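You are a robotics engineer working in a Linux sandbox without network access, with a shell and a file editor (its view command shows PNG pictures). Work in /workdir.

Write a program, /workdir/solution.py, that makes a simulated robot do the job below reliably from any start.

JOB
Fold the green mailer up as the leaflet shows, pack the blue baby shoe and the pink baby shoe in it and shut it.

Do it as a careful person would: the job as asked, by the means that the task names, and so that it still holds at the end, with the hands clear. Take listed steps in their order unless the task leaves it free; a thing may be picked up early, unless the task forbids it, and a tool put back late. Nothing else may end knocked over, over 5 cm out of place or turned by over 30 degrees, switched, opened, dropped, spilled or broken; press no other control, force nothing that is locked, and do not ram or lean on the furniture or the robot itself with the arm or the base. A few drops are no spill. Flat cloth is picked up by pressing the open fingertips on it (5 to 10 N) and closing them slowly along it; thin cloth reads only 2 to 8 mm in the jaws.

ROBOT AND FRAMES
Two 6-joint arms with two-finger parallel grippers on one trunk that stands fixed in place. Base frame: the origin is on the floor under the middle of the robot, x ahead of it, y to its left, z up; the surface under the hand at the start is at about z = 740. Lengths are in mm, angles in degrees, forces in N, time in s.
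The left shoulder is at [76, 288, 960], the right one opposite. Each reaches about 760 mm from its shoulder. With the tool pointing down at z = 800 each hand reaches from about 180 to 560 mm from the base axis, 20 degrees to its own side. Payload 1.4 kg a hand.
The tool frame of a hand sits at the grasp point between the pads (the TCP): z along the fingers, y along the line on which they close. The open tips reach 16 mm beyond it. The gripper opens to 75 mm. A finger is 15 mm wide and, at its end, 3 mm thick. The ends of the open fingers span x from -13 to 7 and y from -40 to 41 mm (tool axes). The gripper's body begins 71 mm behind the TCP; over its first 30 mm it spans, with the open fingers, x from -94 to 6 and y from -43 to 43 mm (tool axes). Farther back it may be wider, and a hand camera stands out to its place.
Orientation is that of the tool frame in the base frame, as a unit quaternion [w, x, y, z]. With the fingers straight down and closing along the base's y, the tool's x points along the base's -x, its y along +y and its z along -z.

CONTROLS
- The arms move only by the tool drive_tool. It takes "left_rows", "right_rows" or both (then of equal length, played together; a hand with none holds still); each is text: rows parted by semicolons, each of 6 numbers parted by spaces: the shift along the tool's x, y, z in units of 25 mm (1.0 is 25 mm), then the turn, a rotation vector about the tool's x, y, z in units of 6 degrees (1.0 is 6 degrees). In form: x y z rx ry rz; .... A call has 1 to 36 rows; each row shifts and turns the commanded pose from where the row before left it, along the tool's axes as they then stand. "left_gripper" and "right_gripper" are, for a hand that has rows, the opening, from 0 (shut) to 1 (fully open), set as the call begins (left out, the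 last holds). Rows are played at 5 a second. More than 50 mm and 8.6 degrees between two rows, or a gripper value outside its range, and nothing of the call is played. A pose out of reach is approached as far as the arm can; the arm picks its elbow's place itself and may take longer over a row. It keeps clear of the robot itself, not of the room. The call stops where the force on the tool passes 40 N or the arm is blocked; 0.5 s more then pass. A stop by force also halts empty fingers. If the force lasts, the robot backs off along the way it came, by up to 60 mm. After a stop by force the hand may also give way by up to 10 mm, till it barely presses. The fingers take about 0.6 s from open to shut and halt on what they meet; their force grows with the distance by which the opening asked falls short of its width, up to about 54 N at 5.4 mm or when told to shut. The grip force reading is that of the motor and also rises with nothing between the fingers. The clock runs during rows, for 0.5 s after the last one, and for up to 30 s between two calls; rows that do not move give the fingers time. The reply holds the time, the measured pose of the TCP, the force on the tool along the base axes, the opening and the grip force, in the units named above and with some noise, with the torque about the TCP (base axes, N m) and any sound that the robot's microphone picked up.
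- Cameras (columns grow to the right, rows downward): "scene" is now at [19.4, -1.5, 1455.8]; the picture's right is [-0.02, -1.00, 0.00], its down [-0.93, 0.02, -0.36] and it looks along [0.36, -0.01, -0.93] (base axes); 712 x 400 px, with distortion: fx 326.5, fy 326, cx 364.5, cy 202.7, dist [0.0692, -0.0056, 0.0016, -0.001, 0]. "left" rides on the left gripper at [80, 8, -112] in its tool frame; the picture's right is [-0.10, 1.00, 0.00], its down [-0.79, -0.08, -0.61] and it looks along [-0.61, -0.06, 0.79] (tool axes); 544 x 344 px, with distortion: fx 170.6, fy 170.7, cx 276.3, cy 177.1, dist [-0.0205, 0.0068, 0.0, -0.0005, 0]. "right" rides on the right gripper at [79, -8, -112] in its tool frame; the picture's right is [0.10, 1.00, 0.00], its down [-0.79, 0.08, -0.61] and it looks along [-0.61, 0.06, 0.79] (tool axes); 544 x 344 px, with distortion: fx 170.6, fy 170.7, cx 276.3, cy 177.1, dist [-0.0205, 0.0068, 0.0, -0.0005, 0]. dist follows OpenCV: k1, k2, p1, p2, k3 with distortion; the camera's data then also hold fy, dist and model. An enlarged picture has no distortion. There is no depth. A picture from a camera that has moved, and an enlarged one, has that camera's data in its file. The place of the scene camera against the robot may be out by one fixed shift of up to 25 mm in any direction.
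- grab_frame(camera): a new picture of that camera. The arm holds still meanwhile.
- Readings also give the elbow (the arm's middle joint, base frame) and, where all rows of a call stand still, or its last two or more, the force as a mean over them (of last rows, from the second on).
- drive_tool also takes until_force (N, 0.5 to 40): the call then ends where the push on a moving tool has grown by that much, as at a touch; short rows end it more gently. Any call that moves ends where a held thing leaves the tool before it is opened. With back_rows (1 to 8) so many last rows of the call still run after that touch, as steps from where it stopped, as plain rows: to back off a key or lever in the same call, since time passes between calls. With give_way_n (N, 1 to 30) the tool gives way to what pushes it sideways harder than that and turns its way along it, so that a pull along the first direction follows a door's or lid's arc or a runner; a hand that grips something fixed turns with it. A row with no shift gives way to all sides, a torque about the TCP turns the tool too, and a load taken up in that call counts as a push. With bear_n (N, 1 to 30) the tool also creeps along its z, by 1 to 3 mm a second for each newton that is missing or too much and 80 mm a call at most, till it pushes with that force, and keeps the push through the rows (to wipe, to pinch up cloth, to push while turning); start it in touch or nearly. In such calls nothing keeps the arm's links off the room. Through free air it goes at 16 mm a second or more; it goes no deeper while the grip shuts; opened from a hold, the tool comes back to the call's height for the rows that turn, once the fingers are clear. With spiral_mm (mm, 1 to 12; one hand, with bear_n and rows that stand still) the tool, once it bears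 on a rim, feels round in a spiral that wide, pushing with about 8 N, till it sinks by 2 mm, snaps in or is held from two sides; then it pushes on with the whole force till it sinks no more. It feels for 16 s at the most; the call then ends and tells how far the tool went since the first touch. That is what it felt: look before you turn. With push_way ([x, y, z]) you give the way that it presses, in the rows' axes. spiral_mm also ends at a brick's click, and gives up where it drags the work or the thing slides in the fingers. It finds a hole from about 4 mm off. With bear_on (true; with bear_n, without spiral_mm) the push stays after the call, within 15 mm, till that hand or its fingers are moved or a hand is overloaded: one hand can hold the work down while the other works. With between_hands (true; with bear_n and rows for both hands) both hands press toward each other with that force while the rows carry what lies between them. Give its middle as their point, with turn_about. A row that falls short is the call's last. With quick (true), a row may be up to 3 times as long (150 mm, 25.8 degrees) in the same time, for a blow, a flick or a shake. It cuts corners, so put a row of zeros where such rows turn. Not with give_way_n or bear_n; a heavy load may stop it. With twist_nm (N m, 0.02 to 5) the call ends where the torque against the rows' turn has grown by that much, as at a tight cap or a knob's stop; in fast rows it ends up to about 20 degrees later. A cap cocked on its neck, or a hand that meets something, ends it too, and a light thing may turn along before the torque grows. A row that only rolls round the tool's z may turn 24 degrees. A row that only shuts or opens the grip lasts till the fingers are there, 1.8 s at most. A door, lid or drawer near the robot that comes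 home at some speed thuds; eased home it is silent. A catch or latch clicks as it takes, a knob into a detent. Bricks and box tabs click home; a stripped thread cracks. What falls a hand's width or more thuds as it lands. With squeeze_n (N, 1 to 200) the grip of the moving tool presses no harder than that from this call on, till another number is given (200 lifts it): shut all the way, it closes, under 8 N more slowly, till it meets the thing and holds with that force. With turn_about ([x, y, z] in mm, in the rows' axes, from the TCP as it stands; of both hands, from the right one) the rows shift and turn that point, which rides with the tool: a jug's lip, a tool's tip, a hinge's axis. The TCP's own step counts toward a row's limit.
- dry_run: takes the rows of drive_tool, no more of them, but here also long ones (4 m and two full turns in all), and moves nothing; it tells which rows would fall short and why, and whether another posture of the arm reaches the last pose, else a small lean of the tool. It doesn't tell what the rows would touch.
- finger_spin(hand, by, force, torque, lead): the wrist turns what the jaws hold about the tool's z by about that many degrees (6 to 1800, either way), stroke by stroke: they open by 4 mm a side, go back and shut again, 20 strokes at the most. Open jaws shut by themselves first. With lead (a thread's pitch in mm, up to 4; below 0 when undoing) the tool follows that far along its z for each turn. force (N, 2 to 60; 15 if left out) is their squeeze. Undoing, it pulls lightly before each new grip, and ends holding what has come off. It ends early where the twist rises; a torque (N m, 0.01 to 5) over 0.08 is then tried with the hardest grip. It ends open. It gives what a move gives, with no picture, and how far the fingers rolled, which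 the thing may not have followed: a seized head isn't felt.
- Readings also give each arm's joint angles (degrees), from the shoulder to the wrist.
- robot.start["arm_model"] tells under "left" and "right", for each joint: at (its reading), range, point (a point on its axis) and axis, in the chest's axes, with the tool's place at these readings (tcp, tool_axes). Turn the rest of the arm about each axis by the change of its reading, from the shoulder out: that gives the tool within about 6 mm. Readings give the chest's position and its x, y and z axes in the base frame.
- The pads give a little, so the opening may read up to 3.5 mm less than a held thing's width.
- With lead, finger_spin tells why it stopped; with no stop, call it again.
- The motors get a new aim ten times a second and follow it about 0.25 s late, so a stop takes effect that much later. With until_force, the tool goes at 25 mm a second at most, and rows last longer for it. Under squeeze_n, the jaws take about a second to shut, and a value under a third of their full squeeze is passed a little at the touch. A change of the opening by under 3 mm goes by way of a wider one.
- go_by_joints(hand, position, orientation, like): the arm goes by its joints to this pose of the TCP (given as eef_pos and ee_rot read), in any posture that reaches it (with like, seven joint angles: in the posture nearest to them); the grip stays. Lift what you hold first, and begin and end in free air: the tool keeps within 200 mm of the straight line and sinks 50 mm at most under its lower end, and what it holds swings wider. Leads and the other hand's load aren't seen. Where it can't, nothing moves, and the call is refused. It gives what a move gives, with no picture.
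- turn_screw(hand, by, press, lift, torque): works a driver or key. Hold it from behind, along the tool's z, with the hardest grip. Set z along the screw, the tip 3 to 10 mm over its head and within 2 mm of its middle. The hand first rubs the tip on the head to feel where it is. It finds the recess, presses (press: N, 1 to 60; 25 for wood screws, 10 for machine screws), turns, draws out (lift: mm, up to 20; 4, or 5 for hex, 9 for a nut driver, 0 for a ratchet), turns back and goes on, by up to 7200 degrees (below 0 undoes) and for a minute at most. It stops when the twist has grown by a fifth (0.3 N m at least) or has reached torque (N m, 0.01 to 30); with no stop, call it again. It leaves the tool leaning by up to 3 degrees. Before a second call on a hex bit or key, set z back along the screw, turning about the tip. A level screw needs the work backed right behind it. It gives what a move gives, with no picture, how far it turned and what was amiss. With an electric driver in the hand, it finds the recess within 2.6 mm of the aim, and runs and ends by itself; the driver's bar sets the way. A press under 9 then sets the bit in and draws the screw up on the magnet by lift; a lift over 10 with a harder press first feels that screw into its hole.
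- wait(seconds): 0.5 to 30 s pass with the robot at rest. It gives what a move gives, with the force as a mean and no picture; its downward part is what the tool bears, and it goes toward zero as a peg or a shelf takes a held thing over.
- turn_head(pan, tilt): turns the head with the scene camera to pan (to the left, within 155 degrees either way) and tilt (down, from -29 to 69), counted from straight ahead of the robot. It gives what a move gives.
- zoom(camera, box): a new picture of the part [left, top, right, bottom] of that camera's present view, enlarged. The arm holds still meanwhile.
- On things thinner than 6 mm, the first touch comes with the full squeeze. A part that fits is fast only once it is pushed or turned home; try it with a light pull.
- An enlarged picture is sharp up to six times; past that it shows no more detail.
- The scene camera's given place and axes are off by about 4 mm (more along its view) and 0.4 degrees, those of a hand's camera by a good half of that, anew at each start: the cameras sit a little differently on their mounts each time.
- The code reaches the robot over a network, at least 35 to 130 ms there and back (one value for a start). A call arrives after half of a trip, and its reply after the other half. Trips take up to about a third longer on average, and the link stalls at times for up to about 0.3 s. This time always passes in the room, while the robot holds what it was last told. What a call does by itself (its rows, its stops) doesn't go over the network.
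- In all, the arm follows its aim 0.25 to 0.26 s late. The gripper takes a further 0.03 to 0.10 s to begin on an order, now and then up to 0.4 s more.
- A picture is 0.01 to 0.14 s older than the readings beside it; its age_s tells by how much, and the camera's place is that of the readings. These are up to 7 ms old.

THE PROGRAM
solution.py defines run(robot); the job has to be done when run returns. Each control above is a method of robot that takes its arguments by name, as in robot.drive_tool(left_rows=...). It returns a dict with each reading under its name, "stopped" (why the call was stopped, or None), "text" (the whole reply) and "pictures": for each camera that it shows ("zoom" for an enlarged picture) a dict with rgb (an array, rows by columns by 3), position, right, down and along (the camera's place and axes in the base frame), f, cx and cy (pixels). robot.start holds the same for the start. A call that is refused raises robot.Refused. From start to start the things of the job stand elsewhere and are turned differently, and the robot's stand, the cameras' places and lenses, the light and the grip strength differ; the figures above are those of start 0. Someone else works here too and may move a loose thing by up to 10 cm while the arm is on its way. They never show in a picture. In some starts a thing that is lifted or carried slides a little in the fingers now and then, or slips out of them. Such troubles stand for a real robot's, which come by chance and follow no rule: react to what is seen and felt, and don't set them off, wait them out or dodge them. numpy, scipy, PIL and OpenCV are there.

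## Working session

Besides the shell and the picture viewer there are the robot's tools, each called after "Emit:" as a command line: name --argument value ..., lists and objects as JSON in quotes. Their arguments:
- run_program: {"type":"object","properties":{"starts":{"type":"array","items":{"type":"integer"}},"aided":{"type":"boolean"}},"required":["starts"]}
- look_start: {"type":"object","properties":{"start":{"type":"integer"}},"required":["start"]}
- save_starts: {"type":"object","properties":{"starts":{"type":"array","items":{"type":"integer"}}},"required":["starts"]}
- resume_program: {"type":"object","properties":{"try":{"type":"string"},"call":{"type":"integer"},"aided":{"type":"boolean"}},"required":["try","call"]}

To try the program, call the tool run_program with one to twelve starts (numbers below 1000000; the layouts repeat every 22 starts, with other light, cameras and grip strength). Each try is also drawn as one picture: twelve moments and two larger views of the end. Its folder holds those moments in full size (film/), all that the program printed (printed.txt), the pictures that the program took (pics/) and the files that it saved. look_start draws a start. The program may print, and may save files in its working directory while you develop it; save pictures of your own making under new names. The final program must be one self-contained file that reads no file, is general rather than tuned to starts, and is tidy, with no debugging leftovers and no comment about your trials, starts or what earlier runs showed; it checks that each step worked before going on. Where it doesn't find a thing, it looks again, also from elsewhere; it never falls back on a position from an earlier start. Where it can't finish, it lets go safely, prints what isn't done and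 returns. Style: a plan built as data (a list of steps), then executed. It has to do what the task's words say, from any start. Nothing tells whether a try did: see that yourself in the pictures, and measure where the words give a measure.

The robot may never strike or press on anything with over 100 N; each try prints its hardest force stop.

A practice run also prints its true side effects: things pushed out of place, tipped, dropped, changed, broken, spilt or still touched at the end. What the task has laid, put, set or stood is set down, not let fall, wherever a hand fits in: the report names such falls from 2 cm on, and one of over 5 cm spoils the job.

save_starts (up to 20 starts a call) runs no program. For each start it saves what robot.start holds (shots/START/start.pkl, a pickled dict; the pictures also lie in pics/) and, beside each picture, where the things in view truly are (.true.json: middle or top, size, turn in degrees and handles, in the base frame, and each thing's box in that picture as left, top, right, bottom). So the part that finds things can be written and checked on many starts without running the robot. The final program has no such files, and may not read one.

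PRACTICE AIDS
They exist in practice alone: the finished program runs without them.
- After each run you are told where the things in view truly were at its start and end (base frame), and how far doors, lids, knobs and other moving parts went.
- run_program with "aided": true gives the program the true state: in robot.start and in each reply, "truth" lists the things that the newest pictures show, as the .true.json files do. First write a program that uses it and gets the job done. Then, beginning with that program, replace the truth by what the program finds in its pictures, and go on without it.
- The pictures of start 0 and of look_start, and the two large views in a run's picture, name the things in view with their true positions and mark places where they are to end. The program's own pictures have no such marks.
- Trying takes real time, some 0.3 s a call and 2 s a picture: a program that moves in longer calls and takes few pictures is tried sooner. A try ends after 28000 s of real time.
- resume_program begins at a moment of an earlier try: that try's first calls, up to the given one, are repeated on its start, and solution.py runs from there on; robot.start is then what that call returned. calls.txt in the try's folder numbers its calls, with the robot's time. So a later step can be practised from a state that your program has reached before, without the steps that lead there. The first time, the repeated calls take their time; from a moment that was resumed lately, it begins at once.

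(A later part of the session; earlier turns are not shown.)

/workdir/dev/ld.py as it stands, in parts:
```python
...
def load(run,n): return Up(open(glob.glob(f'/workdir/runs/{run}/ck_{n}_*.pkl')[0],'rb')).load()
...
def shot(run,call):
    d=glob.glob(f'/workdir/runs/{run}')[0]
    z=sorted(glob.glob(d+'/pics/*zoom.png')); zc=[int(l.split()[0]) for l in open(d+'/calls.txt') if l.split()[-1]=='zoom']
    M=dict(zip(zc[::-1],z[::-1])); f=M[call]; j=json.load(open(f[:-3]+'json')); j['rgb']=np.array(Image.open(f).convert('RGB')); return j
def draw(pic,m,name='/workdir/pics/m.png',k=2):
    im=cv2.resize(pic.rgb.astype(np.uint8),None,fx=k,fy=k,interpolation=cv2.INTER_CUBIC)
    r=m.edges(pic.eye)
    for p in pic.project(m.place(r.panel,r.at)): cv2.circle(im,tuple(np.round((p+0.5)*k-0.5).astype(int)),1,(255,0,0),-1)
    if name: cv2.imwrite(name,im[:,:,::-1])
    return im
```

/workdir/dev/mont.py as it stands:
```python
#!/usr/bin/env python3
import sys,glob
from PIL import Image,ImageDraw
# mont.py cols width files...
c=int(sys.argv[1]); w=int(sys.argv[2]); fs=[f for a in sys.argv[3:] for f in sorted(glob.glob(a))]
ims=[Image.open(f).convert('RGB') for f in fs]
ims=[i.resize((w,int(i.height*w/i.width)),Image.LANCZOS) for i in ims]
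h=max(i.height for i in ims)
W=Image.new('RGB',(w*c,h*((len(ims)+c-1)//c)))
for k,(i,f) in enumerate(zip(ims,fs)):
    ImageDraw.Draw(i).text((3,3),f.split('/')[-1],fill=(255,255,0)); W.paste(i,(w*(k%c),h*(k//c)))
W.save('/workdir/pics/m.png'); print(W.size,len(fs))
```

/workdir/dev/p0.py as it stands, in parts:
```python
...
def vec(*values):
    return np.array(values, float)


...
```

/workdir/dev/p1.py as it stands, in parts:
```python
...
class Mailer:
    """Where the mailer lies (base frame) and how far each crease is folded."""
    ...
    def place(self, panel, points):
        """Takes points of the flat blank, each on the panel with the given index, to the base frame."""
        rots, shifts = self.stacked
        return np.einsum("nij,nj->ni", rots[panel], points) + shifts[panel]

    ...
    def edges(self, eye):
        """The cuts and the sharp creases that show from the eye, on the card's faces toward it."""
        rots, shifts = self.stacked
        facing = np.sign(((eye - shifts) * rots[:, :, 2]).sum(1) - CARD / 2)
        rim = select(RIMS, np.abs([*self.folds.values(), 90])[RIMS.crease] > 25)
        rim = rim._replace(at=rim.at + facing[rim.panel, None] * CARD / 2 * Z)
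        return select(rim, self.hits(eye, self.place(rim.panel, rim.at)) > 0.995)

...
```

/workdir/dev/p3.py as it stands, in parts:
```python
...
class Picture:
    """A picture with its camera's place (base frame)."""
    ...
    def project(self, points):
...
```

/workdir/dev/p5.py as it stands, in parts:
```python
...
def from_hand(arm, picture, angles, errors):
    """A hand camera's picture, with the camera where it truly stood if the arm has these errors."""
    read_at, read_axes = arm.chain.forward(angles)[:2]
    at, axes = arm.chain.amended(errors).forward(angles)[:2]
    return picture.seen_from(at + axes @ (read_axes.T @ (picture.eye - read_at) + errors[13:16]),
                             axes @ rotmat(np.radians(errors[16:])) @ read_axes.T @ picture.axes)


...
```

View /workdir/pics/m.png

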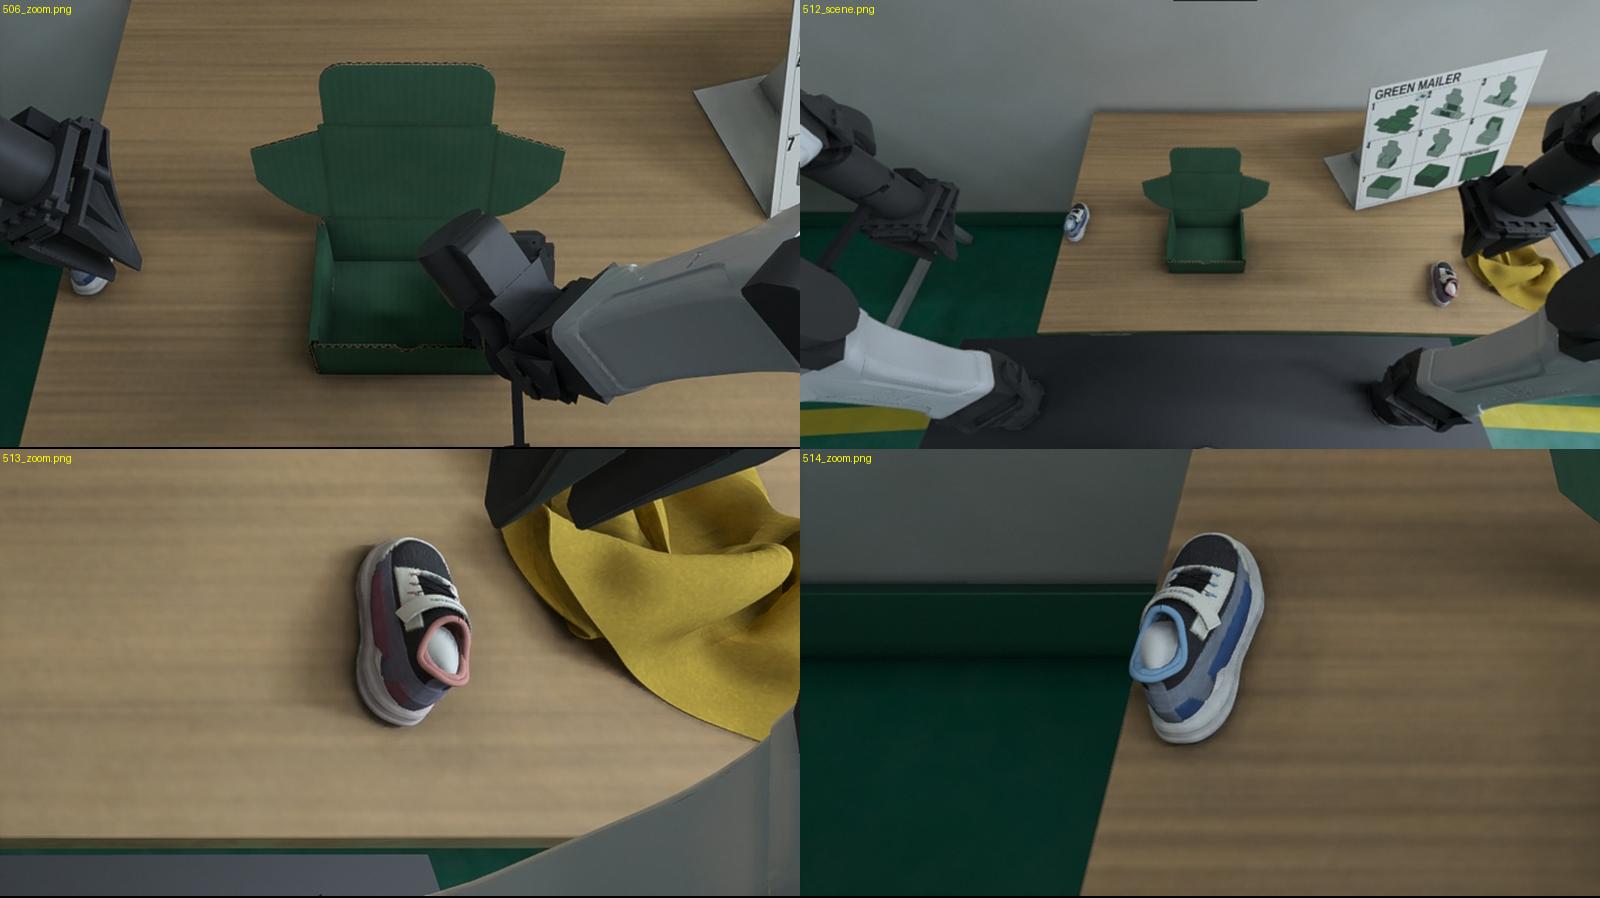

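```bash
cd /workdir; grep -E "^(469|47[0-9]|48[0-3]) " runs/080_start14/trace.txt | cut -c1-150;  grep -E "^(469|47[0-9]|48[0-3]) " runs/080_start14/calls.txt | tr '\n' ';'; cd dev; python3 mont.py 2 800 ../runs/080_start14/pics/517_zoom.png ../runs/080_start14/pics/536_zoom.png ../runs/080_start14/pics/545_scene.png ../runs/080_start14/film/11_1139s.png
```

```text
469 1068.1 pack | l [175.  27.  33.] e[0.5 -0.1 -0.9] F[-0.8  3.7 -1.2] w35 q[23  43  90  53  88 -69] | r [447.5 -115.4  210. ] e[-4.   2.9  2.5] F[0.
470 1072.4 pack | l [0.    8.6 107. ] e[-2.2  3.   1. ] F[3.6 -2.7 -1.1] w35 q[46  47  63  66  95 -48] | r [447.5 -115.4  210. ] e[-4.   2.9  2.5] F[0
471 1073.4 pack>settle | l [0.    8.6 107. ] e[2.  -1.2 -2.2] F[-3.   3.6  0.7] w35 q[46  47  64  66  95 -48] | r [447.5 -115.4  210. ] e[-4.   2.9  2
472 1074.4 pack>settle | l [0.    8.6 107. ] e[-0.4  0.8  0.1] F[2.7 -1.4 -1.8] w35 q[46  47  64  66  95 -48] | r [447.5 -115.4  210. ] e[-4.   2.9  2
473 1077.2 pack | l [0.  21.4 34.1] e[1.7 -2.2  3. ] F[0.9 -1.1  1. ] w35 q[45  54  68  55  95 -48] | r [447.5 -115.4  210. ] e[-4.   2.9  2.6] F[0.4 
474 1078.4 pack>set_down | l [0.  21.4 26.6] e[0.6 -1.1  4.3] F[-0.1 -0.7  1. ] w35 q[45  55  68  55  95 -48] | r [447.5 -115.4  210. ] e[-4.   2.9  2
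475 1079.3 pack>set_down | l [0.  21.4 21.6] e[0.8 -1.4  3.9] F[-0.9 -0.7  0.4] w35 q[45  55  68  54  95 -48] | r [447.5 -115.4  210. ] e[-4.   2.9  2
476 1080.3 pack>set_down | l [0.  21.4 18.6] e[0.4 -1.7  3.5] F[-0.1  0.  -0.7] w35 q[45  56  69  53  95 -48] | r [447.5 -115.4  210. ] e[-4.   2.9  2
477 1081.3 pack>set_down | l [0.  21.4 15.6] e[0.5 -1.9  3.9] F[0.7 0.7 0.7] w35 q[45  56  69  53  95 -48] | r [447.5 -115.4  210. ] e[-4.   2.8  2.6]
478 1083.1 set_down>grip | l [0.  21.4 15.6] e[0.1 -1.3  3. ] F[-0.3 -0.3  1.1] w44 q[45  56  69  52  95 -48] | r [447.5 -115.4  210. ] e[-4.   2.8  2
479 1085.3 pack>set_down | l [0.    4.9 109.2] e[-0.6  1.2 -1.8] F[-0.3  0.7 -1.1] w44 q[46  46  65  66  95 -48] | r [447.5 -115.4  210. ] e[-4.   2.8
480 1087.3 pack | l [200. -10. 130.] e[3.4 -0.7  2.3] F[-0.2  1.8  0.5] w44 q[24  16 107  53  93 -69] | r [447.5 -115.4  210. ] e[-4.   2.8  2.7] F[0.
469 1068.1 s drive_tool;470 1072.4 s drive_tool;471 1073.4 s drive_tool;472 1074.4 s drive_tool;473 1077.2 s drive_tool;474 1078.4 s drive_tool;475 1079.3 s drive_tool;476 1080.3 s drive_tool;477 1081.3 s drive_tool;478 1083.1 s drive_tool;479 1085.3 s drive_tool;480 1087.3 s drive_tool;481 1087.4 s zoom;482 1088.1 s zoom;483 1088.2 s zoom;(1600, 1016) 4
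```

View /workdir/pics/m.png

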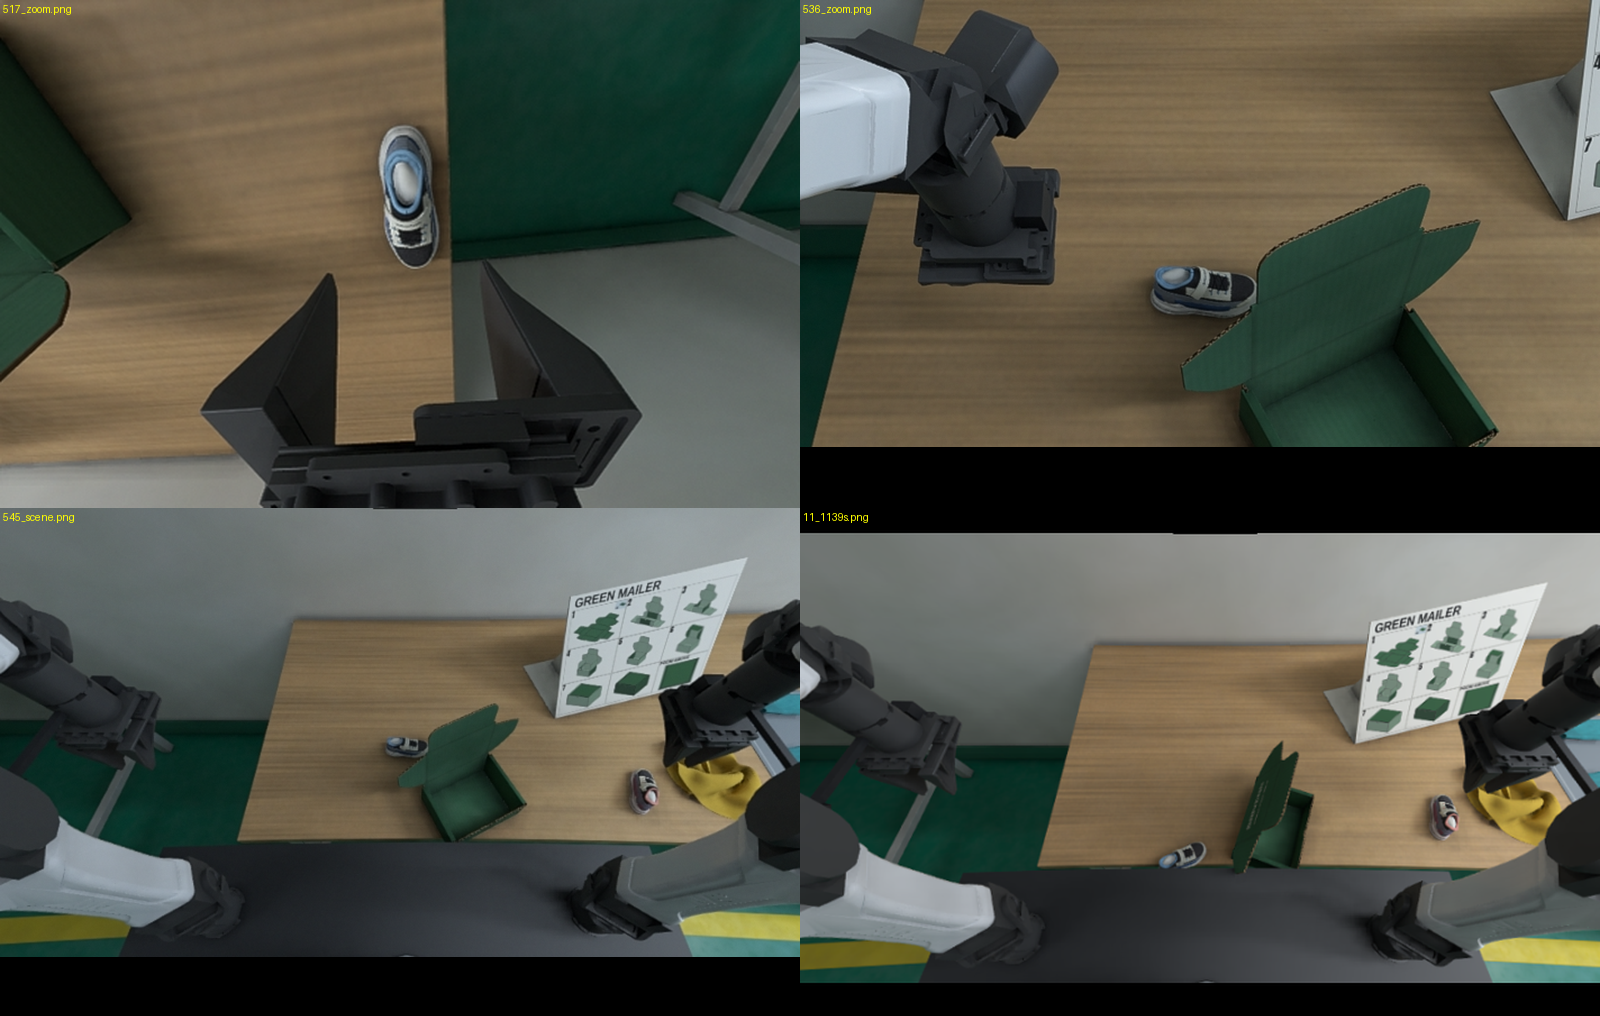

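```bash
cd /workdir/dev; cat ld.py; cat p3.py | head -70; cat ../runs/080_start14/pics/517_zoom.json; cat ../runs/080_start14/printed.txt | tail -20
```

```text
import pickle,sys,glob,io
for f in ('p0','p1','p2','p3','p4','p5','p6','p7'): exec(open(f'/workdir/dev/{f}.py').read())
np.set_printoptions(precision=1, suppress=True, linewidth=200)
class Up(pickle.Unpickler):
    def persistent_load(s,k): return None if k=='robot' else eval(k)
def load(run,n): return Up(open(glob.glob(f'/workdir/runs/{run}/ck_{n}_*.pkl')[0],'rb')).load()
import json
from PIL import Image
def shot(run,call):
    d=glob.glob(f'/workdir/runs/{run}')[0]
    z=sorted(glob.glob(d+'/pics/*zoom.png')); zc=[int(l.split()[0]) for l in open(d+'/calls.txt') if l.split()[-1]=='zoom']
    M=dict(zip(zc[::-1],z[::-1])); f=M[call]; j=json.load(open(f[:-3]+'json')); j['rgb']=np.array(Image.open(f).convert('RGB')); return j
def draw(pic,m,name='/workdir/pics/m.png',k=2):
    im=cv2.resize(pic.rgb.astype(np.uint8),None,fx=k,fy=k,interpolation=cv2.INTER_CUBIC)
    r=m.edges(pic.eye)
    for p in pic.project(m.place(r.panel,r.at)): cv2.circle(im,tuple(np.round((p+0.5)*k-0.5).astype(int)),1,(255,0,0),-1)
    if name: cv2.imwrite(name,im[:,:,::-1])
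    return im

# ---------------------------------------------------------------- pictures

CARD_TINT = vec(0.63, -0.06)  # log(green / red) and log(green / blue) of the card, less those of the table
Edges = namedtuple("Edges", "panel at pixels normals")


class Picture:
    """A picture with its camera's place (base frame)."""

    def __init__(self, shot, wood=None):
        self.rgb = shot["rgb"].astype(np.float32)
        self.eye = vec(*shot["position"])
        self.axes = Rotation.from_matrix(np.array([shot["right"], shot["down"], shot["along"]], float).T).as_matrix()
        self.focal = vec(shot["f"], shot.get("fy") or shot["f"])
        self.centre = vec(shot["cx"], shot["cy"])
        self.dist = np.zeros(5) if shot.get("dist") is None else vec(*shot["dist"])
        self.size = vec(*self.rgb.shape[1::-1])
        self.logs = np.log(cv2.GaussianBlur(self.rgb, (0, 0), 0.8) + 4)
        tint = self.logs[..., [1]] - self.logs[..., [0, 2]]
        woody = (tint[..., 0] < -0.08) & (tint[..., 1] > 0.15) & (tint[..., 1] < 0.6)
        self.wood = np.median(tint[woody], 0) if woody.mean() > 0.05 else vec(-0.2, 0.32) if wood is None else wood
        self.tint = (tint - self.wood).astype(np.float32)
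        self.green = cv2.GaussianBlur(self.rgb[..., 1] - float(np.exp(self.wood[0])) * self.rgb[..., 0], (0, 0), 0.6)

    def project(self, points):
        local = (points - self.eye) @ self.axes
        depth = np.maximum(local[..., 2], 1e-3)
        x, y = np.clip(local[..., 0] / depth, -2.5, 2.5), np.clip(local[..., 1] / depth, -2.5, 2.5)
        k1, k2, p1, p2, k3 = self.dist
        r2 = x * x + y * y
        k = 1 + r2 * (k1 + r2 * (k2 + r2 * k3))
        bent = [x * k + 2 * p1 * x * y + p2 * (r2 + 2 * x * x), y * k + p1 * (r2 + 2 * y * y) + 2 * p2 * x * y]
        return self.centre + self.focal * np.stack(bent, -1)

    def shows(self, pixels, margin=2):
        return ((pixels > margin) & (pixels < self.size - 1 - margin)).all(-1)

    def sample(self, image, pixels):
        flat = pixels.reshape(-1, 2)
        padded = np.pad(flat, ((0, -len(flat) % 1024), (0, 0))).reshape(-1, 1024, 2).astype(np.float32)
        values = cv2.remap(image, padded, None, cv2.INTER_LINEAR, borderMode=cv2.BORDER_REPLICATE)
        return values.reshape(-1, *image.shape[2:])[:len(flat)].reshape(*pixels.shape[:-1], *image.shape[2:])

    def seen_from(self, eye, axes):
        moved = copy(self)
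        moved.eye, moved.axes = eye, axes
        return moved

    def across(self, mailer, rim):
        """Where rim points show, the direction across the rim in the picture, and the pixels that a mm makes there."""
        at, ahead, beyond = (mailer.place(rim.panel, rim.at + step) for step in (0, rim.along, rim.out))
        pixels = self.project(at)
        normal = (self.project(ahead) - pixels)[:, ::-1] * [1, -1]
        normal /= np.linalg.norm(normal, axis=1)[:, None] + 1e-9
        normal *= np.where(((self.project(beyond) - pixels) * normal).sum(1) < 0, -1, 1)[:, None]
        return pixels, normal, self.focal[0] / np.maximum((at - self.eye) @ self.axes[:, 2], 100)

    def find_edges(self, mailer, rim, reach):
        """Seeks, across each rim point and up to `reach` mm off, where card ends and table begins."""
        pixels, normal, scale = self.across(mailer, rim)
        span = int(reach * scale.max(initial=0)) + 4
        offsets = np.arange(-span, span + 0.1, 0.5)
        probes = pixels[:, None] + normal[:, None] * offsets[:, None]
        green, tint = self.sample(self.green, probes), self.sample(self.tint, probes)
        edge = is_card(tint[:, :-12]) & is_table(tint[:, 12:]) & self.shows(probes[:, :-12]) & self.shows(probes[:, 12:])
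        edge &= np.abs(offsets[6:-6]) < reach * scale[:, None] + 1
        first = ((green[:, 4:-8] - green[:, 8:-4] + 1) * edge).argmax(1)
        rows = np.arange(len(pixels))
        slope = green[rows[:, None], first[:, None] + np.arange(13)]
{"position": [399.0, 354.1, 992.9], "right": [0.1623, 0.9854, -0.0515], "down": [0.8248, -0.1068, 0.5552], "along": [0.5416, -0.1326, -0.8301], "f": 197.2, "cx": 276.3, "cy": 208.1, "age_s": 0.048}Trouble in the step 'lift the edge of the front flap': it measures front 10 degrees.
Trouble in the step 'pack the blue shoe': the blue shoe does not show in the box.
Trouble in the step 'pack the blue shoe': the left hand cannot reach [ 261. -103.  847.].
gave up at 15
```

```bash
cd /workdir/dev; sed -n 70,200p p3.py; sed -n 1,95p p5.py
```

```text
        slope = green[rows[:, None], first[:, None] + np.arange(13)]
        level = (slope[:, 0] + slope[:, -1]) / 2
        last = np.clip((slope < level[:, None]).argmax(1), 1, 12)
        high, low = slope[rows, last - 1], slope[rows, last]
        offset = offsets[first] + 0.5 * (last - 1 + np.clip((high - level) / np.maximum(high - low, 1e-6), 0, 1))
        found = Edges(rim.panel, rim.at, pixels + normal * offset[:, None], normal / scale[:, None])
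        return select(found, edge[rows, first])

    def misses(self, mailer, edges):
        """How many mm the mailer's rims lie off the edges that were found for them."""
        return ((self.project(mailer.place(edges.panel, edges.at)) - edges.pixels) * edges.normals).sum(1)

    def agreement(self, mailer):
        """The length of edge that the mailer explains in the picture, less that which it wrongly expects."""
        pixels, normal, scale = self.across(mailer, mailer.edges(self.eye))
        probes = pixels[:, None] + normal[:, None] * vec(-2.2, -1.2, 0, 1.2, 2.2)[:, None]
        tint, light = self.sample(self.tint, probes), self.sample(self.logs, probes)[..., 1]
        change = np.hypot(1.5 * (tint[:, :3, 0] - tint[:, 2:, 0]), light[:, :3] - light[:, 2:]) * [0.8, 1, 0.9]
        gain = np.tanh(change.max(1) / 0.3) * is_card(tint).any(1) - 0.35 * (is_card(tint) | is_table(tint)).all(1)
        crowd = np.maximum(1 - cdist(pixels, pixels) / (5 * np.median(scale)), 0).sum(1)
        within = self.project(mailer.place(RIMS.panel, RIMS.at - 6 * RIMS.out))
        return (gain * self.shows(pixels) / crowd).sum() - 0.7 * is_table(self.sample(self.tint, within)).sum()


def is_card(tint):
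    return (np.abs(tint[..., 0] - CARD_TINT[0]) < 0.24) & (np.abs(tint[..., 1] - CARD_TINT[1]) < 0.2)


def is_table(tint):
    return (np.abs(tint[..., 0]) < 0.11) & (np.abs(tint[..., 1]) < 0.14)


def fit(scenes, spreads, reaches, names=PANELS, start=0):
    """The values, each within about its spread, for which the mailers lie best on the edges in their pictures.

    scenes(values) gives pairs of a picture and a mailer.
    """
    def misses(scaled):
        found = np.concatenate([picture.misses(mailer, seen)
                                for (picture, mailer), seen in zip(scenes(scaled * spreads), edges)]) / tolerance
        return np.r_[0.6 * np.sign(found) * np.sqrt(np.log1p(found ** 2)), scaled]

    scaled = start / spreads
    for reach in reaches:
        tolerance = max(reach / 4, 1.5)
        edges = [picture.find_edges(mailer, mailer.outline(picture.eye, names), reach)
                 for picture, mailer in scenes(scaled * spreads)]
        scaled = least_squares(misses, scaled, method="lm", ftol=2e-3, max_nfev=8 * len(scaled) + 8).x
    return scaled * spreads


class TopView:
    """The table as a picture shows it, laid out on a grid of the base frame."""
    CELL = 4.0
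    XS, YS = np.arange(40, 1000, CELL), np.arange(-800, 800, CELL)
    POINTS = np.stack(np.meshgrid(XS, YS, [TABLE_Z], indexing="ij"), -1)[:, :, 0]

    def __init__(self, picture):
        pixels = picture.project(self.POINTS)
        self.eye = picture.eye
        self.seen = picture.shows(pixels)
        self.tint = picture.sample(picture.tint, pixels)
        self.card, self.table = is_card(self.tint) & self.seen, is_table(self.tint) & self.seen

    @classmethod
    def stamp(cls, mailer, eye=vec(0, 0, 1e6), half=125):
        """What the mailer hides of the table from an eye, as a mask around the cell of its origin."""
        mask = np.zeros((2 * half + 1,) * 2, np.uint8)
        for name, (rot, shift) in mailer.placements.items():
            rays = PANELS[name].outline @ rot.T + shift - eye
            corners = (eye + rays * (TABLE_Z - eye[2]) / rays[:, 2:] - mailer.origin)[:, 1::-1] / cls.CELL + half
            cv2.fillPoly(mask, [np.round(corners * 16).astype(np.int32)], 1, shift=4)
        return mask

    @staticmethod
    def overlap(field, stamp):
        return cv2.filter2D(field.astype(np.float32), -1, stamp.astype(np.float32), borderType=cv2.BORDER_CONSTANT)

    def find(self, mailer, turns, within):
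        """The mailer, shifted and turned so that it covers most card and least table."""
        field, best = self.card * 1.0 - self.table, (-np.inf,)
        far = np.linalg.norm(self.POINTS - mailer.origin, axis=-1) > within
        for swing in turns:
            scores = self.overlap(field, self.stamp(mailer.changed((0, 0, swing)), self.eye))
            scores[far] = -np.inf
            i, j = np.unravel_index(scores.argmax(), scores.shape)
            best = max(best, (scores[i, j], self.XS[i] - mailer.x, self.YS[j] - mailer.y, swing))
        return mailer.changed(best[1:])


def measure(picture, mailer, doubts):
    """The mailer as the picture shows it. doubts gives the least and the greatest angle of creases that may have moved."""
    def scan(mailer, name):
        length = np.ptp(np.vstack([PANELS[part].outline for part in carried_by(name)]) @ PANELS[name].out)
        options = [mailer.changed(folds={name: angle}) for angle in steps(*doubts[name], 190 / length)]
        if name == "lid" and "back" in doubts:
            options += [option.changed(folds={"back": mailer.folds["back"] - 0.72 * (option.folds[name] - mailer.folds[name])})
                        for option in options]
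        if name.endswith("outer"):
            sprung = {name.replace("outer", "top"): 43, name.replace("outer", "inner"): 65}
            options += [option.changed(folds=sprung) for option in options if 40 < option.folds[name] < 62]
        return max([mailer] + options, key=lambda option: picture.agreement(option) + (option is mailer))

    def settle(mailer, reaches, names):
        def moved(values):
            return mailer.changed(values[:3], {name: mailer.folds[name] + more for name, more in zip(loose, values[3:])})
        loose = [name for name in names if name in doubts or name == "back"]
        return moved(fit(lambda values: [(picture, moved(values))], vec(20, 20, 6, *[1.5] * len(loose)), reaches, names))

    sure = set(PANELS) - {part for name in doubts for part in carried_by(name)}
    starts = mailer, TopView(picture).find(mailer, range(-12, 13, 4), 120)
    mailer = max([settle(start, (20, 10, 5), sure) for start in starts], key=picture.agreement)
    for _ in range(2):
        for name in doubts:
            mailer = scan(mailer, name)
        mailer = settle(mailer, (5, 3), PANELS)
    return mailer


# ---------------------------------------------------------------- looking

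ARM_DOUBTS = vec(1.5, 1.5, 1.5, 3, 3, 3, 20, 20, 5, 1, 1, 4, 4, 3, 3, 3, 0.3, 0.3, 0.3)
Sighting = namedtuple("Sighting", "picture angles edges")


def from_hand(arm, picture, angles, errors):
    """A hand camera's picture, with the camera where it truly stood if the arm has these errors."""
    read_at, read_axes = arm.chain.forward(angles)[:2]
    at, axes = arm.chain.amended(errors).forward(angles)[:2]
    return picture.seen_from(at + axes @ (read_axes.T @ (picture.eye - read_at) + errors[13:16]),
                             axes @ rotmat(np.radians(errors[16:])) @ read_axes.T @ picture.axes)


def blank_edges(picture, blank):
    """The edges of the flat blank in a picture whose camera's place is only roughly known."""
    def scenes(values):
        tilt = rotmat(np.radians(values[3:]))
        return [(picture.seen_from(rough.origin + tilt @ (picture.eye - rough.origin) + values[:3], tilt @ picture.axes), rough)]

    rough = TopView(picture).find(blank, range(-10, 11, 2), 90)
    [(placed, _)] = scenes(fit(scenes, vec(30, 30, 30, 6, 6, 6), (25, 12, 6, 4)))
    edges = placed.find_edges(rough, rough.outline(placed.eye), 4)
    return select(edges, np.abs(placed.misses(rough, edges)) < 2.5)


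def arm_errors(arm, sightings, blank):
    """The errors of an arm that best explain how its camera saw the blank, and each sighting's misfit in mm."""
    def misses(scaled):
        return [from_hand(arm, picture, angles, scaled * ARM_DOUBTS).misses(blank, edges)
                for picture, angles, edges in sightings]

    scaled = least_squares(lambda scaled: np.r_[np.concatenate(misses(scaled)) / 4, scaled], 0 * ARM_DOUBTS, ftol=1e-3).x
    return scaled * ARM_DOUBTS, [np.sqrt(np.mean(found ** 2)) for found in misses(scaled)]


class Eyes:
    """Takes the pictures. Places count as the scene camera sees them, once its height is set right."""

    def __init__(self, robot):
        self.robot = robot
        self.lift = 0.0
        self.wide = self.wood = None

    def from_head(self, shot):
        picture = Picture(shot, self.wood)
        return picture.seen_from(picture.eye + self.lift * Z, picture.axes)

    def overview(self):
        self.wide = self.from_head(self.robot.grab_frame(camera="scene")["pictures"]["scene"])
        self.wood = self.wide.wood
        return self.wide

    def close_up(self, points, margin):
        pixels = self.wide.project(np.vstack([points + margin * vec(x, y, 0) for x in (-1, 1) for y in (-1, 1)]))
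        box = np.clip([pixels.min(0), pixels.max(0)], 0, self.wide.size).astype(int).ravel().tolist()
        return self.from_head(self.robot.zoom(camera="scene", box=box)["pictures"]["zoom"])

    def hand_shot(self, arm):
        return Picture(self.robot.zoom(camera=arm.name, box=[40, 0, 504, 293])["pictures"]["zoom"])

    def hand_view(self, arm):
        return from_hand(arm, self.hand_shot(arm), arm.angles, arm.errors)

    def mailer_view(self, mailer):
        return self.close_up(mailer.place(RIMS.panel, RIMS.at), 70)

    def find_blank(self):
        """Finds the flat blank anywhere on the table, and sets the camera's height by the blank's size."""
        def scenes(values):
            return [(picture.seen_from(picture.eye + values[3] * Z, picture.axes), rough.changed(values[:3]))]

        rough = TopView(self.overview()).find(Mailer(450, 0, 0), range(-180, 180, 6), 400)
        picture = self.mailer_view(rough)
        values = fit(scenes, vec(20, 20, 6, 20), (25, 12, 6, 3))
        [(placed, blank)] = scenes(values)
        outline = blank.outline(placed.eye)
        if len(placed.find_edges(blank, outline, 3).at) < 0.45 * len(outline.at):
            raise Failed("the flat mailer is not in view")
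        self.lift += values[3]
        return blank

    def find_shoes(self, picture):
        """The shoes on the table by colour: sought in a wide picture, then each looked at closely."""
        found = {}
        for spot in shoe_spots(picture):
            shoe = len(found) < 2 and fit_shoe(self.close_up(spot[None], 120), spot)
            if shoe:
                found.setdefault(shoe.colour, shoe)
        return found


# ---------------------------------------------------------------- room on the table
```

```bash
cd /workdir/dev; cat > t24.py <<'E'
from ld import *
j=load('080_start14',15); a=j.hands.left
s=shot('080_start14',462); p=Picture(s)
q=vec(-5,49,59,76,88,-9)
P=from_hand(a,p,q,a.errors)
im=draw(P,j.mailer,None)
m2=Mailer(263,-135,-65,j.mailer.folds)
r=m2.edges(P.eye)
for x in P.project(m2.place(r.panel,r.at)): cv2.circle(im,tuple(np.round(x*2).astype(int)),1,(255,255,0),-1)
cv2.imwrite('/workdir/pics/m.png',im[:,:,::-1])
E
python3 t24.py
```

```text
(no output)
```

View /workdir/pics/m.png

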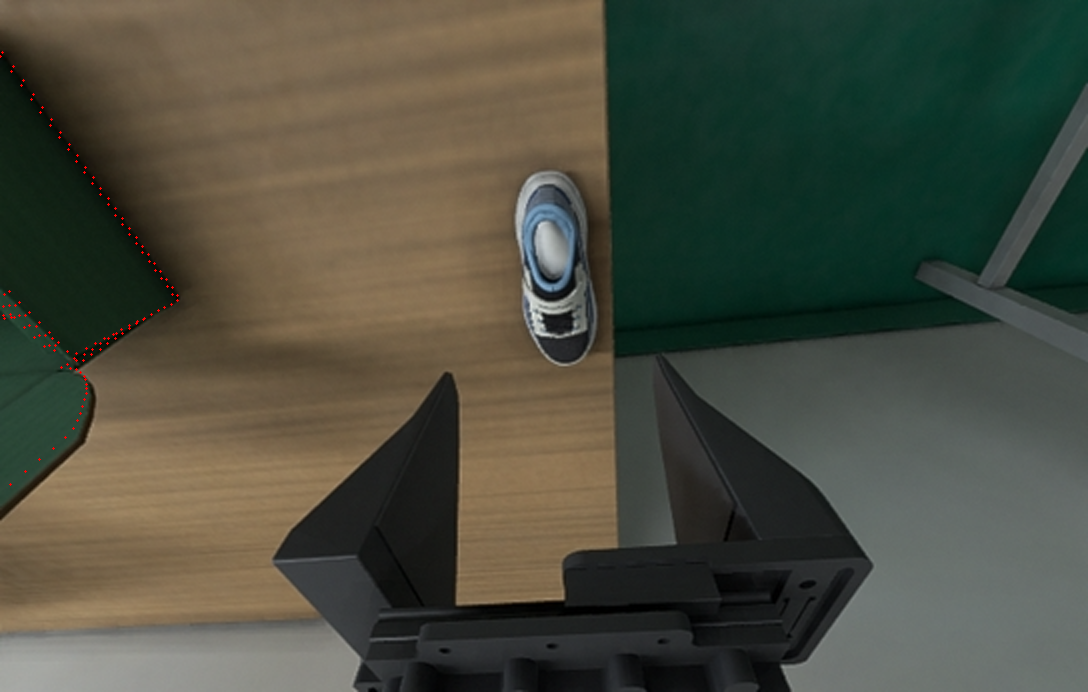

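```bash
cd /workdir/dev; cat col.py geo.py fake.py t18.py; ls ../runs/080_start*/ck_11*; for s in 3 5 8 9 13 14 17; do echo == $s; grep -E "wall up|ear in|upright" ../runs/080_start$s/log.txt | cut -c1-190 | head -8; done
```

```text
exec(open('/workdir/dev/fake.py').read().split("if __name__")[0])
A=vec
def rot(a,d): return turn(a,d)
exec(open('/workdir/dev/geo.py').read())
G=np.mgrid[-240:240:2.0,-140:330:2.0,0:1].reshape(3,-1).T; PI=panel_at(G); G=G[PI>=0]+CARD/2*Z; PI=PI[PI>=0]
NAMES=list(PANELS)
def gaps(way,folds,opening=0,tip=SHUT_TIP,lim=8):
    m=Mailer(0,0,0,folds); P=m.place(PI,G)-TABLE_Z*Z
    L=(P-(way.at-way.axes@tip))@way.axes; out={}
    for n,pts in hand_parts(opening,'right').items():
        H=ConvexHull(pts).equations; d=(L@H[:,:3].T+H[:,3]).max(1)-1.3
        n=n[0]+n[-1] if n[0]=='f' else n
        for k in np.unique(PI[d<lim]):
            i=np.where(PI==k)[0]; j=i[d[i].argmin()]; key=(NAMES[k])
            if key not in out or d[j]<out[key][0]: out[key]=(d[j],n,P[j])
    return '; '.join('%s:%s %.0f z%.0f'%(k,v[1],v[0],v[2][2]) for k,v in out.items())
def margins(way):
    r=[]
    for x,y in ((377,85),(402,10),(385,-10)):
        h=Hands(R); h.frame=Mailer(x,y,-90)
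        for a in h.both:
            w=h.to_base(a,way,None); r.append(round(a.margin(w.at,w.axes)))
    return r
from scipy.spatial import ConvexHull
def boxp(x0,x1,y0,y1,z0,z1): return np.array([[x,y,z] for x in (x0,x1) for y in (y0,y1) for z in (z0,z1)],float)
def cyl(c,r,z0,z1,n=10): return np.array([[c[0]+r*np.cos(a),c[1]+r*np.sin(a),z] for a in np.arange(n)*2*np.pi/n for z in (z0,z1)])
def hand_parts(w,h):
    P={}
    for s,n in ((1,'f+'),(-1,'f-')):
        prof=[(16,-7,5,2.5),(-8,-28,6,8),(-56,-70,6,27),(-68,-78,6,27)]
        for k,(a,b) in enumerate(zip(prof,prof[1:])):
            P[n+str(k)]=np.array([[x,s*(w/2+y),z] for z,x0,x1,t in (a,b) for x in (x0,x1) for y in (0,t)],float)
    P['body']=boxp(-94,6,-max(43,w/2+27),max(43,w/2+27),-80,-68)
    P['body2']=boxp(-88,0,-43,43,-101,-80)
    P['motor']=cyl((-44,0),30,-185,-101)
    y=8 if h=='left' else -8
    Rc=rot([0,1,0],-37.7)
    P['cam']=boxp(-14,14,-14,14,-26,2)@Rc.T+A(80,y,-112)
    P['stalk']=np.r_[boxp(-16,-15,-4,4,-137,-127),boxp(80,81,y-4,y+4,-127,-117)]
    return P
def edges(pts):
    H=ConvexHull(pts,qhull_options='QJ'); E=set()
    for i,(s,nb) in enumerate(zip(H.simplices,H.neighbors)):
        for k in range(3):
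            if H.equations[i,:3]@H.equations[nb[k],:3]<0.999: E.add(tuple(sorted(np.delete(s,k))))
    return E
# offline kinematic stand-in for the robot: runs the fold steps, records IK margins and hand poses
import pickle,sys,time
for f in ('p0','p1','p2','p3','p4','p5','p6','p7'): exec(open(f'/workdir/dev/{f}.py').read())
np.set_printoptions(precision=1, suppress=True, linewidth=200)
S=pickle.load(open('/workdir/shots/12/start.pkl','rb'))
AFTER={'right inner':15,'left inner':15,'left wing':15,'front':30}
class FakeHands(Hands):
    def drive(s,rows,extra):
        for a in s.both:
            if a.name+'_gripper' in extra: a.opening=max(extra[a.name+'_gripper']*75,40 if extra.get('squeeze_n')==20 else 0)
        for a in rows:
            a.angles=a.told_angles; a.reading=a.told; a.force=-a.aim.force+(5*Z if s.aimed(a)[2]<4 and not a.aim.force.any() else 0)
        if extra.get('pace')==4 or True: s.heard+='click'
    def wait(s,t): pass
LOG=[]; cur=[None]
def row_to(self,way):
    q,m=self.true_chain.inverse(way.at-way.axes@self.tip,way.axes,self.told_angles)
    if m>-90: self.told_angles=q
    self.told=self.chain.forward(self.told_angles)[:2]
    j=np.argmin(np.minimum(q-self.chain.limits[:,0],self.chain.limits[:,1]-q))
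    LOG.append((cur[0],self.name,m,j,way.at-way.axes@self.tip,way.axes,self.opening,dict(cur[1].mailer.folds))); return np.zeros(6)
Arm.row_to=row_to
class R: start=S
def play(x,y,yaw=-90):
    LOG.clear(); job=Job(R); job.hands=FakeHands(R); job.mailer=job.hands.frame=Mailer(x,y,yaw); cur[:]=['park',job]; job.park()
    job.look=lambda d=None: setattr(job.hands,'frame',job.mailer)
    for stage in PLAN[4:]:
        for step in stage:
            if not step.hold: continue
            cur[0]=step.name; arm=getattr(job.hands,step.hand)
            job.withdraw(arm); job.take_hold(job.hands.other(arm),step.hold); step.work[0](job,arm,*step.work[1:]); job.withdraw(arm)
            new={k:{10:15,9:15,20:30,25:35,70:87,80:88,84:88,78:90,75:91,30:50}[v] for k,v in step.least.items()}
            job.mailer=job.mailer.changed(folds=new)
    return job
def worst():
    W={}
    for n,a,m,j,at,*_ in LOG:
        if m<W.get(n,(999,))[0]: W[n]=(round(m),a[0],j+1,at)
    return W
if __name__=='__main__':
    t=time.time(); play(402,10); print(len(LOG),time.time()-t)
    for k,v in worst().items(): print('%-55s'%k,*v)
exec(open('fake.py').read().split("if __name__")[0])
for x,y in ((377,85),(402,10)):
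    play(x,y); print(x,y)
    for k,v in worst().items():
        if v[0]<14: print('%-55s'%k,*v)
../runs/080_start13/ck_11_272.pkl
../runs/080_start14/ck_11_279.pkl
../runs/080_start17/ck_11_277.pkl
../runs/080_start3/ck_11_294.pkl
../runs/080_start5/ck_11_300.pkl
../runs/080_start8/ck_11_255.pkl
../runs/080_start9/ck_11_301.pkl
== 3
fold the back wall up [287 533s] 394,21,-89 d(2,2,0) bac=85/85 RBear=-8/-9 LBear=-10/0 Lwin=20/20
fold the front wall up [294 574s] 396,21,-90 d(2,2,-1) fro=87/88 RFear=-9/-12 LFear=-11/-12
fold the left back ear in [300 611s] 396,21,-90 d(2,2,-1) bac=60/60 RBear=-8/-6 LBear=78/0 Lwin=24/20
stand the back wall upright [305 636s] 396,21,-90 d(2,2,-1) bac=86/85 Lwin=20/20
fold the left front ear in [311 671s] 397,20,-90 d(2,2,0) fro=85/82 LFear=94/-12
fold the right back ear in [324 723s] 398,20,-90 d(2,3,-1) bac=49/48 RBear=73/-6 LFear=94/92 LBear=78/79 Lwin=25/20
stand the back wall upright [336 755s] 397,20,-90 d(1,3,-1) bac=72/73 RBear=73/72
fold the right front ear in [349 800s] 398,20,-89 d(2,2,-0) fro=79/81 RFear=88/-12
== 5
fold the back wall up [293 558s] 375,78,-90 d(5,9,-0) bac=87/86 lid=7/-0 RBear=-9/-8 LBear=-9/0 Lwin=18/19
fold the front wall up [300 600s] 377,79,-91 d(5,9,0) fro=87/87 RFear=-9/-11 LFear=-10/-11
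fold the left back ear in [306 638s] 377,79,-91 d(5,9,0) bac=72/71 LBear=91/0
stand the back wall upright [311 664s] 377,79,-91 d(5,9,0) bac=88/87
fold the left front ear in [317 700s] 377,78,-91 d(5,8,0) fro=85/81 LFear=91/-10
  FAILED fold the right back ear in :: it measures right back ear 69 degrees [] [331 750s] 378,79,-90 d(5,9,1) bac=47/46 RBear=69/-8 LFear=91/93 LBear=91/89
  FAILED stand the back wall upright :: it measures back 71 degrees [] [351 808s] 378,79,-90 d(5,9,1) bac=71/71 RBear=69/68
== 8
fold the back wall up [248 482s] 381,98,-89 d(7,10,-0) bac=89/88 lid=18/-0 RBear=-6/-7 LBear=-9/0 Lwin=18/19
fold the front wall up [255 524s] 383,98,-90 d(7,10,0) fro=87/87 bac=80/79 RFear=-8/-11 LFear=-9/-11
stand the back wall upright [260 546s] 383,98,-90 d(7,10,0) bac=83/83
  FAILED fold the left back ear in :: it measures left back ear 21 degrees [] [266 583s] 383,98,-90 d(7,10,0) bac=74/74 LBear=21/0
stand the back wall upright [285 644s] 383,98,-90 d(7,10,0) bac=83/83 lid=17/17 LBear=20/17
  FAILED fold the left back ear in :: it measures left back ear 18 degrees [] [291 681s] 383,98,-90 d(7,10,0) bac=75/74
== 9
  FAILED fold the back wall up :: the left hand cannot reach [461. 261. 883.] ['fold_back:1253', 'move:384', 'move_together:392', 'follow:407'] [279 513s] 363,82,-91 d(-19,-10,0)
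fold the front wall up [301 578s] 366,84,-92 d(-18,-9,0) fro=87/87 bac=86/85 RFear=-8/-11 RBear=-10/-10 LFear=-9/-11 LBear=-11/-10 Lwin=20/19
fold the left back ear in [307 616s] 366,84,-92 d(-18,-9,0) bac=73/72 LBear=88/-10
stand the back wall upright [312 640s] 366,85,-92 d(-18,-8,0) bac=87/86
fold the left front ear in [318 675s] 366,85,-92 d(-18,-8,0) fro=82/81 LFear=91/-11
fold the right back ear in [332 728s] 366,84,-91 d(-18,-9,1) bac=44/44 RBear=72/-10 LFear=91/91 LBear=88/87
  FAILED stand the back wall upright :: it measures back 68 degrees [] [344 763s] 366,85,-91 d(-18,-8,1) bac=68/68 RBear=72/69
  FAILED stand the back wall upright :: it measures back 69 degrees [] [363 814s] 366,85,-91 d(-18,-8,1)
== 13
fold the back wall up [265 483s] 384,37,-88 d(-11,-1,-0) bac=85/86 RBear=-10/-10 LBear=-11/0 Lwin=21/21
fold the front wall up [272 525s] 387,38,-89 d(-11,-0,0) fro=87/88 RFear=-9/-13 LFear=-11/-13
  FAILED fold the left back ear in :: it measures left back ear 64 degrees [] [278 562s] 391,38,-90 d(-10,-1,-0) fro=89/88 bac=50/49 RBear=-10/-5 LBear=64/0 Lwin=25/21
stand the back wall upright [298 624s] 391,38,-90 d(-10,-1,1) bac=73/73 LBear=64/64
  FAILED fold the left back ear in :: it measures left back ear 61 degrees [] [304 661s] 397,40,-92 d(-10,-0,1) bac=50/49
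== 14
fold the back wall up [272 510s] 379,10,-90 d(-6,5,0) bac=86/85 RBear=-10/-9 LBear=-10/0 Lwin=20/19
fold the front wall up [279 550s] 381,10,-90 d(-5,5,-0) fro=87/88 RFear=-9/-12 LFear=-11/-12
fold the left back ear in [285 587s] 381,10,-90 d(-5,5,-0) bac=62/62 LBear=85/0
stand the back wall upright [290 612s] 381,10,-90 d(-5,5,-0) bac=86/85
fold the left front ear in [296 647s] 381,10,-90 d(-5,5,-0) fro=82/81 LFear=88/-12 LBear=88/0
fold the right back ear in [310 700s] 381,10,-90 d(-5,5,-0) fro=85/81 bac=61/62 lid=3/-0 RFear=-14/-12 RBear=88/-8 LFear=88/93 LBear=88/85
stand the back wall upright [323 737s] 381,10,-90 d(-5,5,-0) bac=86/86 RBear=88/85
fold the right front ear in [336 784s] 383,11,-90 d(-5,5,0) fro=82/80 RFear=88/-12
== 17
fold the back wall up [270 506s] 405,21,269 d(4,10,0) bac=83/84 RBear=-5/-6 LBear=-5/0 Lwin=24/20
fold the front wall up [277 548s] 407,21,269 d(5,9,-0) fro=87/87 RFear=-8/-10 LFear=-8/-10 Lwin=21/20
fold the left back ear in [283 584s] 407,21,269 d(5,9,-0) bac=62/62 LBear=88/0 Lwin=25/20
stand the back wall upright [288 609s] 407,22,269 d(5,10,-0) bac=84/84
fold the left front ear in [294 645s] 406,22,269 d(4,10,-0) fro=82/80 LFear=88/-10 Lwin=21/20
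  FAILED fold the right back ear in :: it measures right back ear 21 degrees [] [308 698s] 406,22,269 d(4,10,-0) bac=70/69 RBear=21/-6 LFear=88/88 LBear=88/87 Lwin=24/20
stand the back wall upright [328 757s] 406,22,268 d(4,9,-1) bac=84/84 RBear=20/19
  FAILED fold the right back ear in :: it measures right back ear 21 degrees [] [342 804s] 406,22,269 d(4,9,-0) bac=70/69
```

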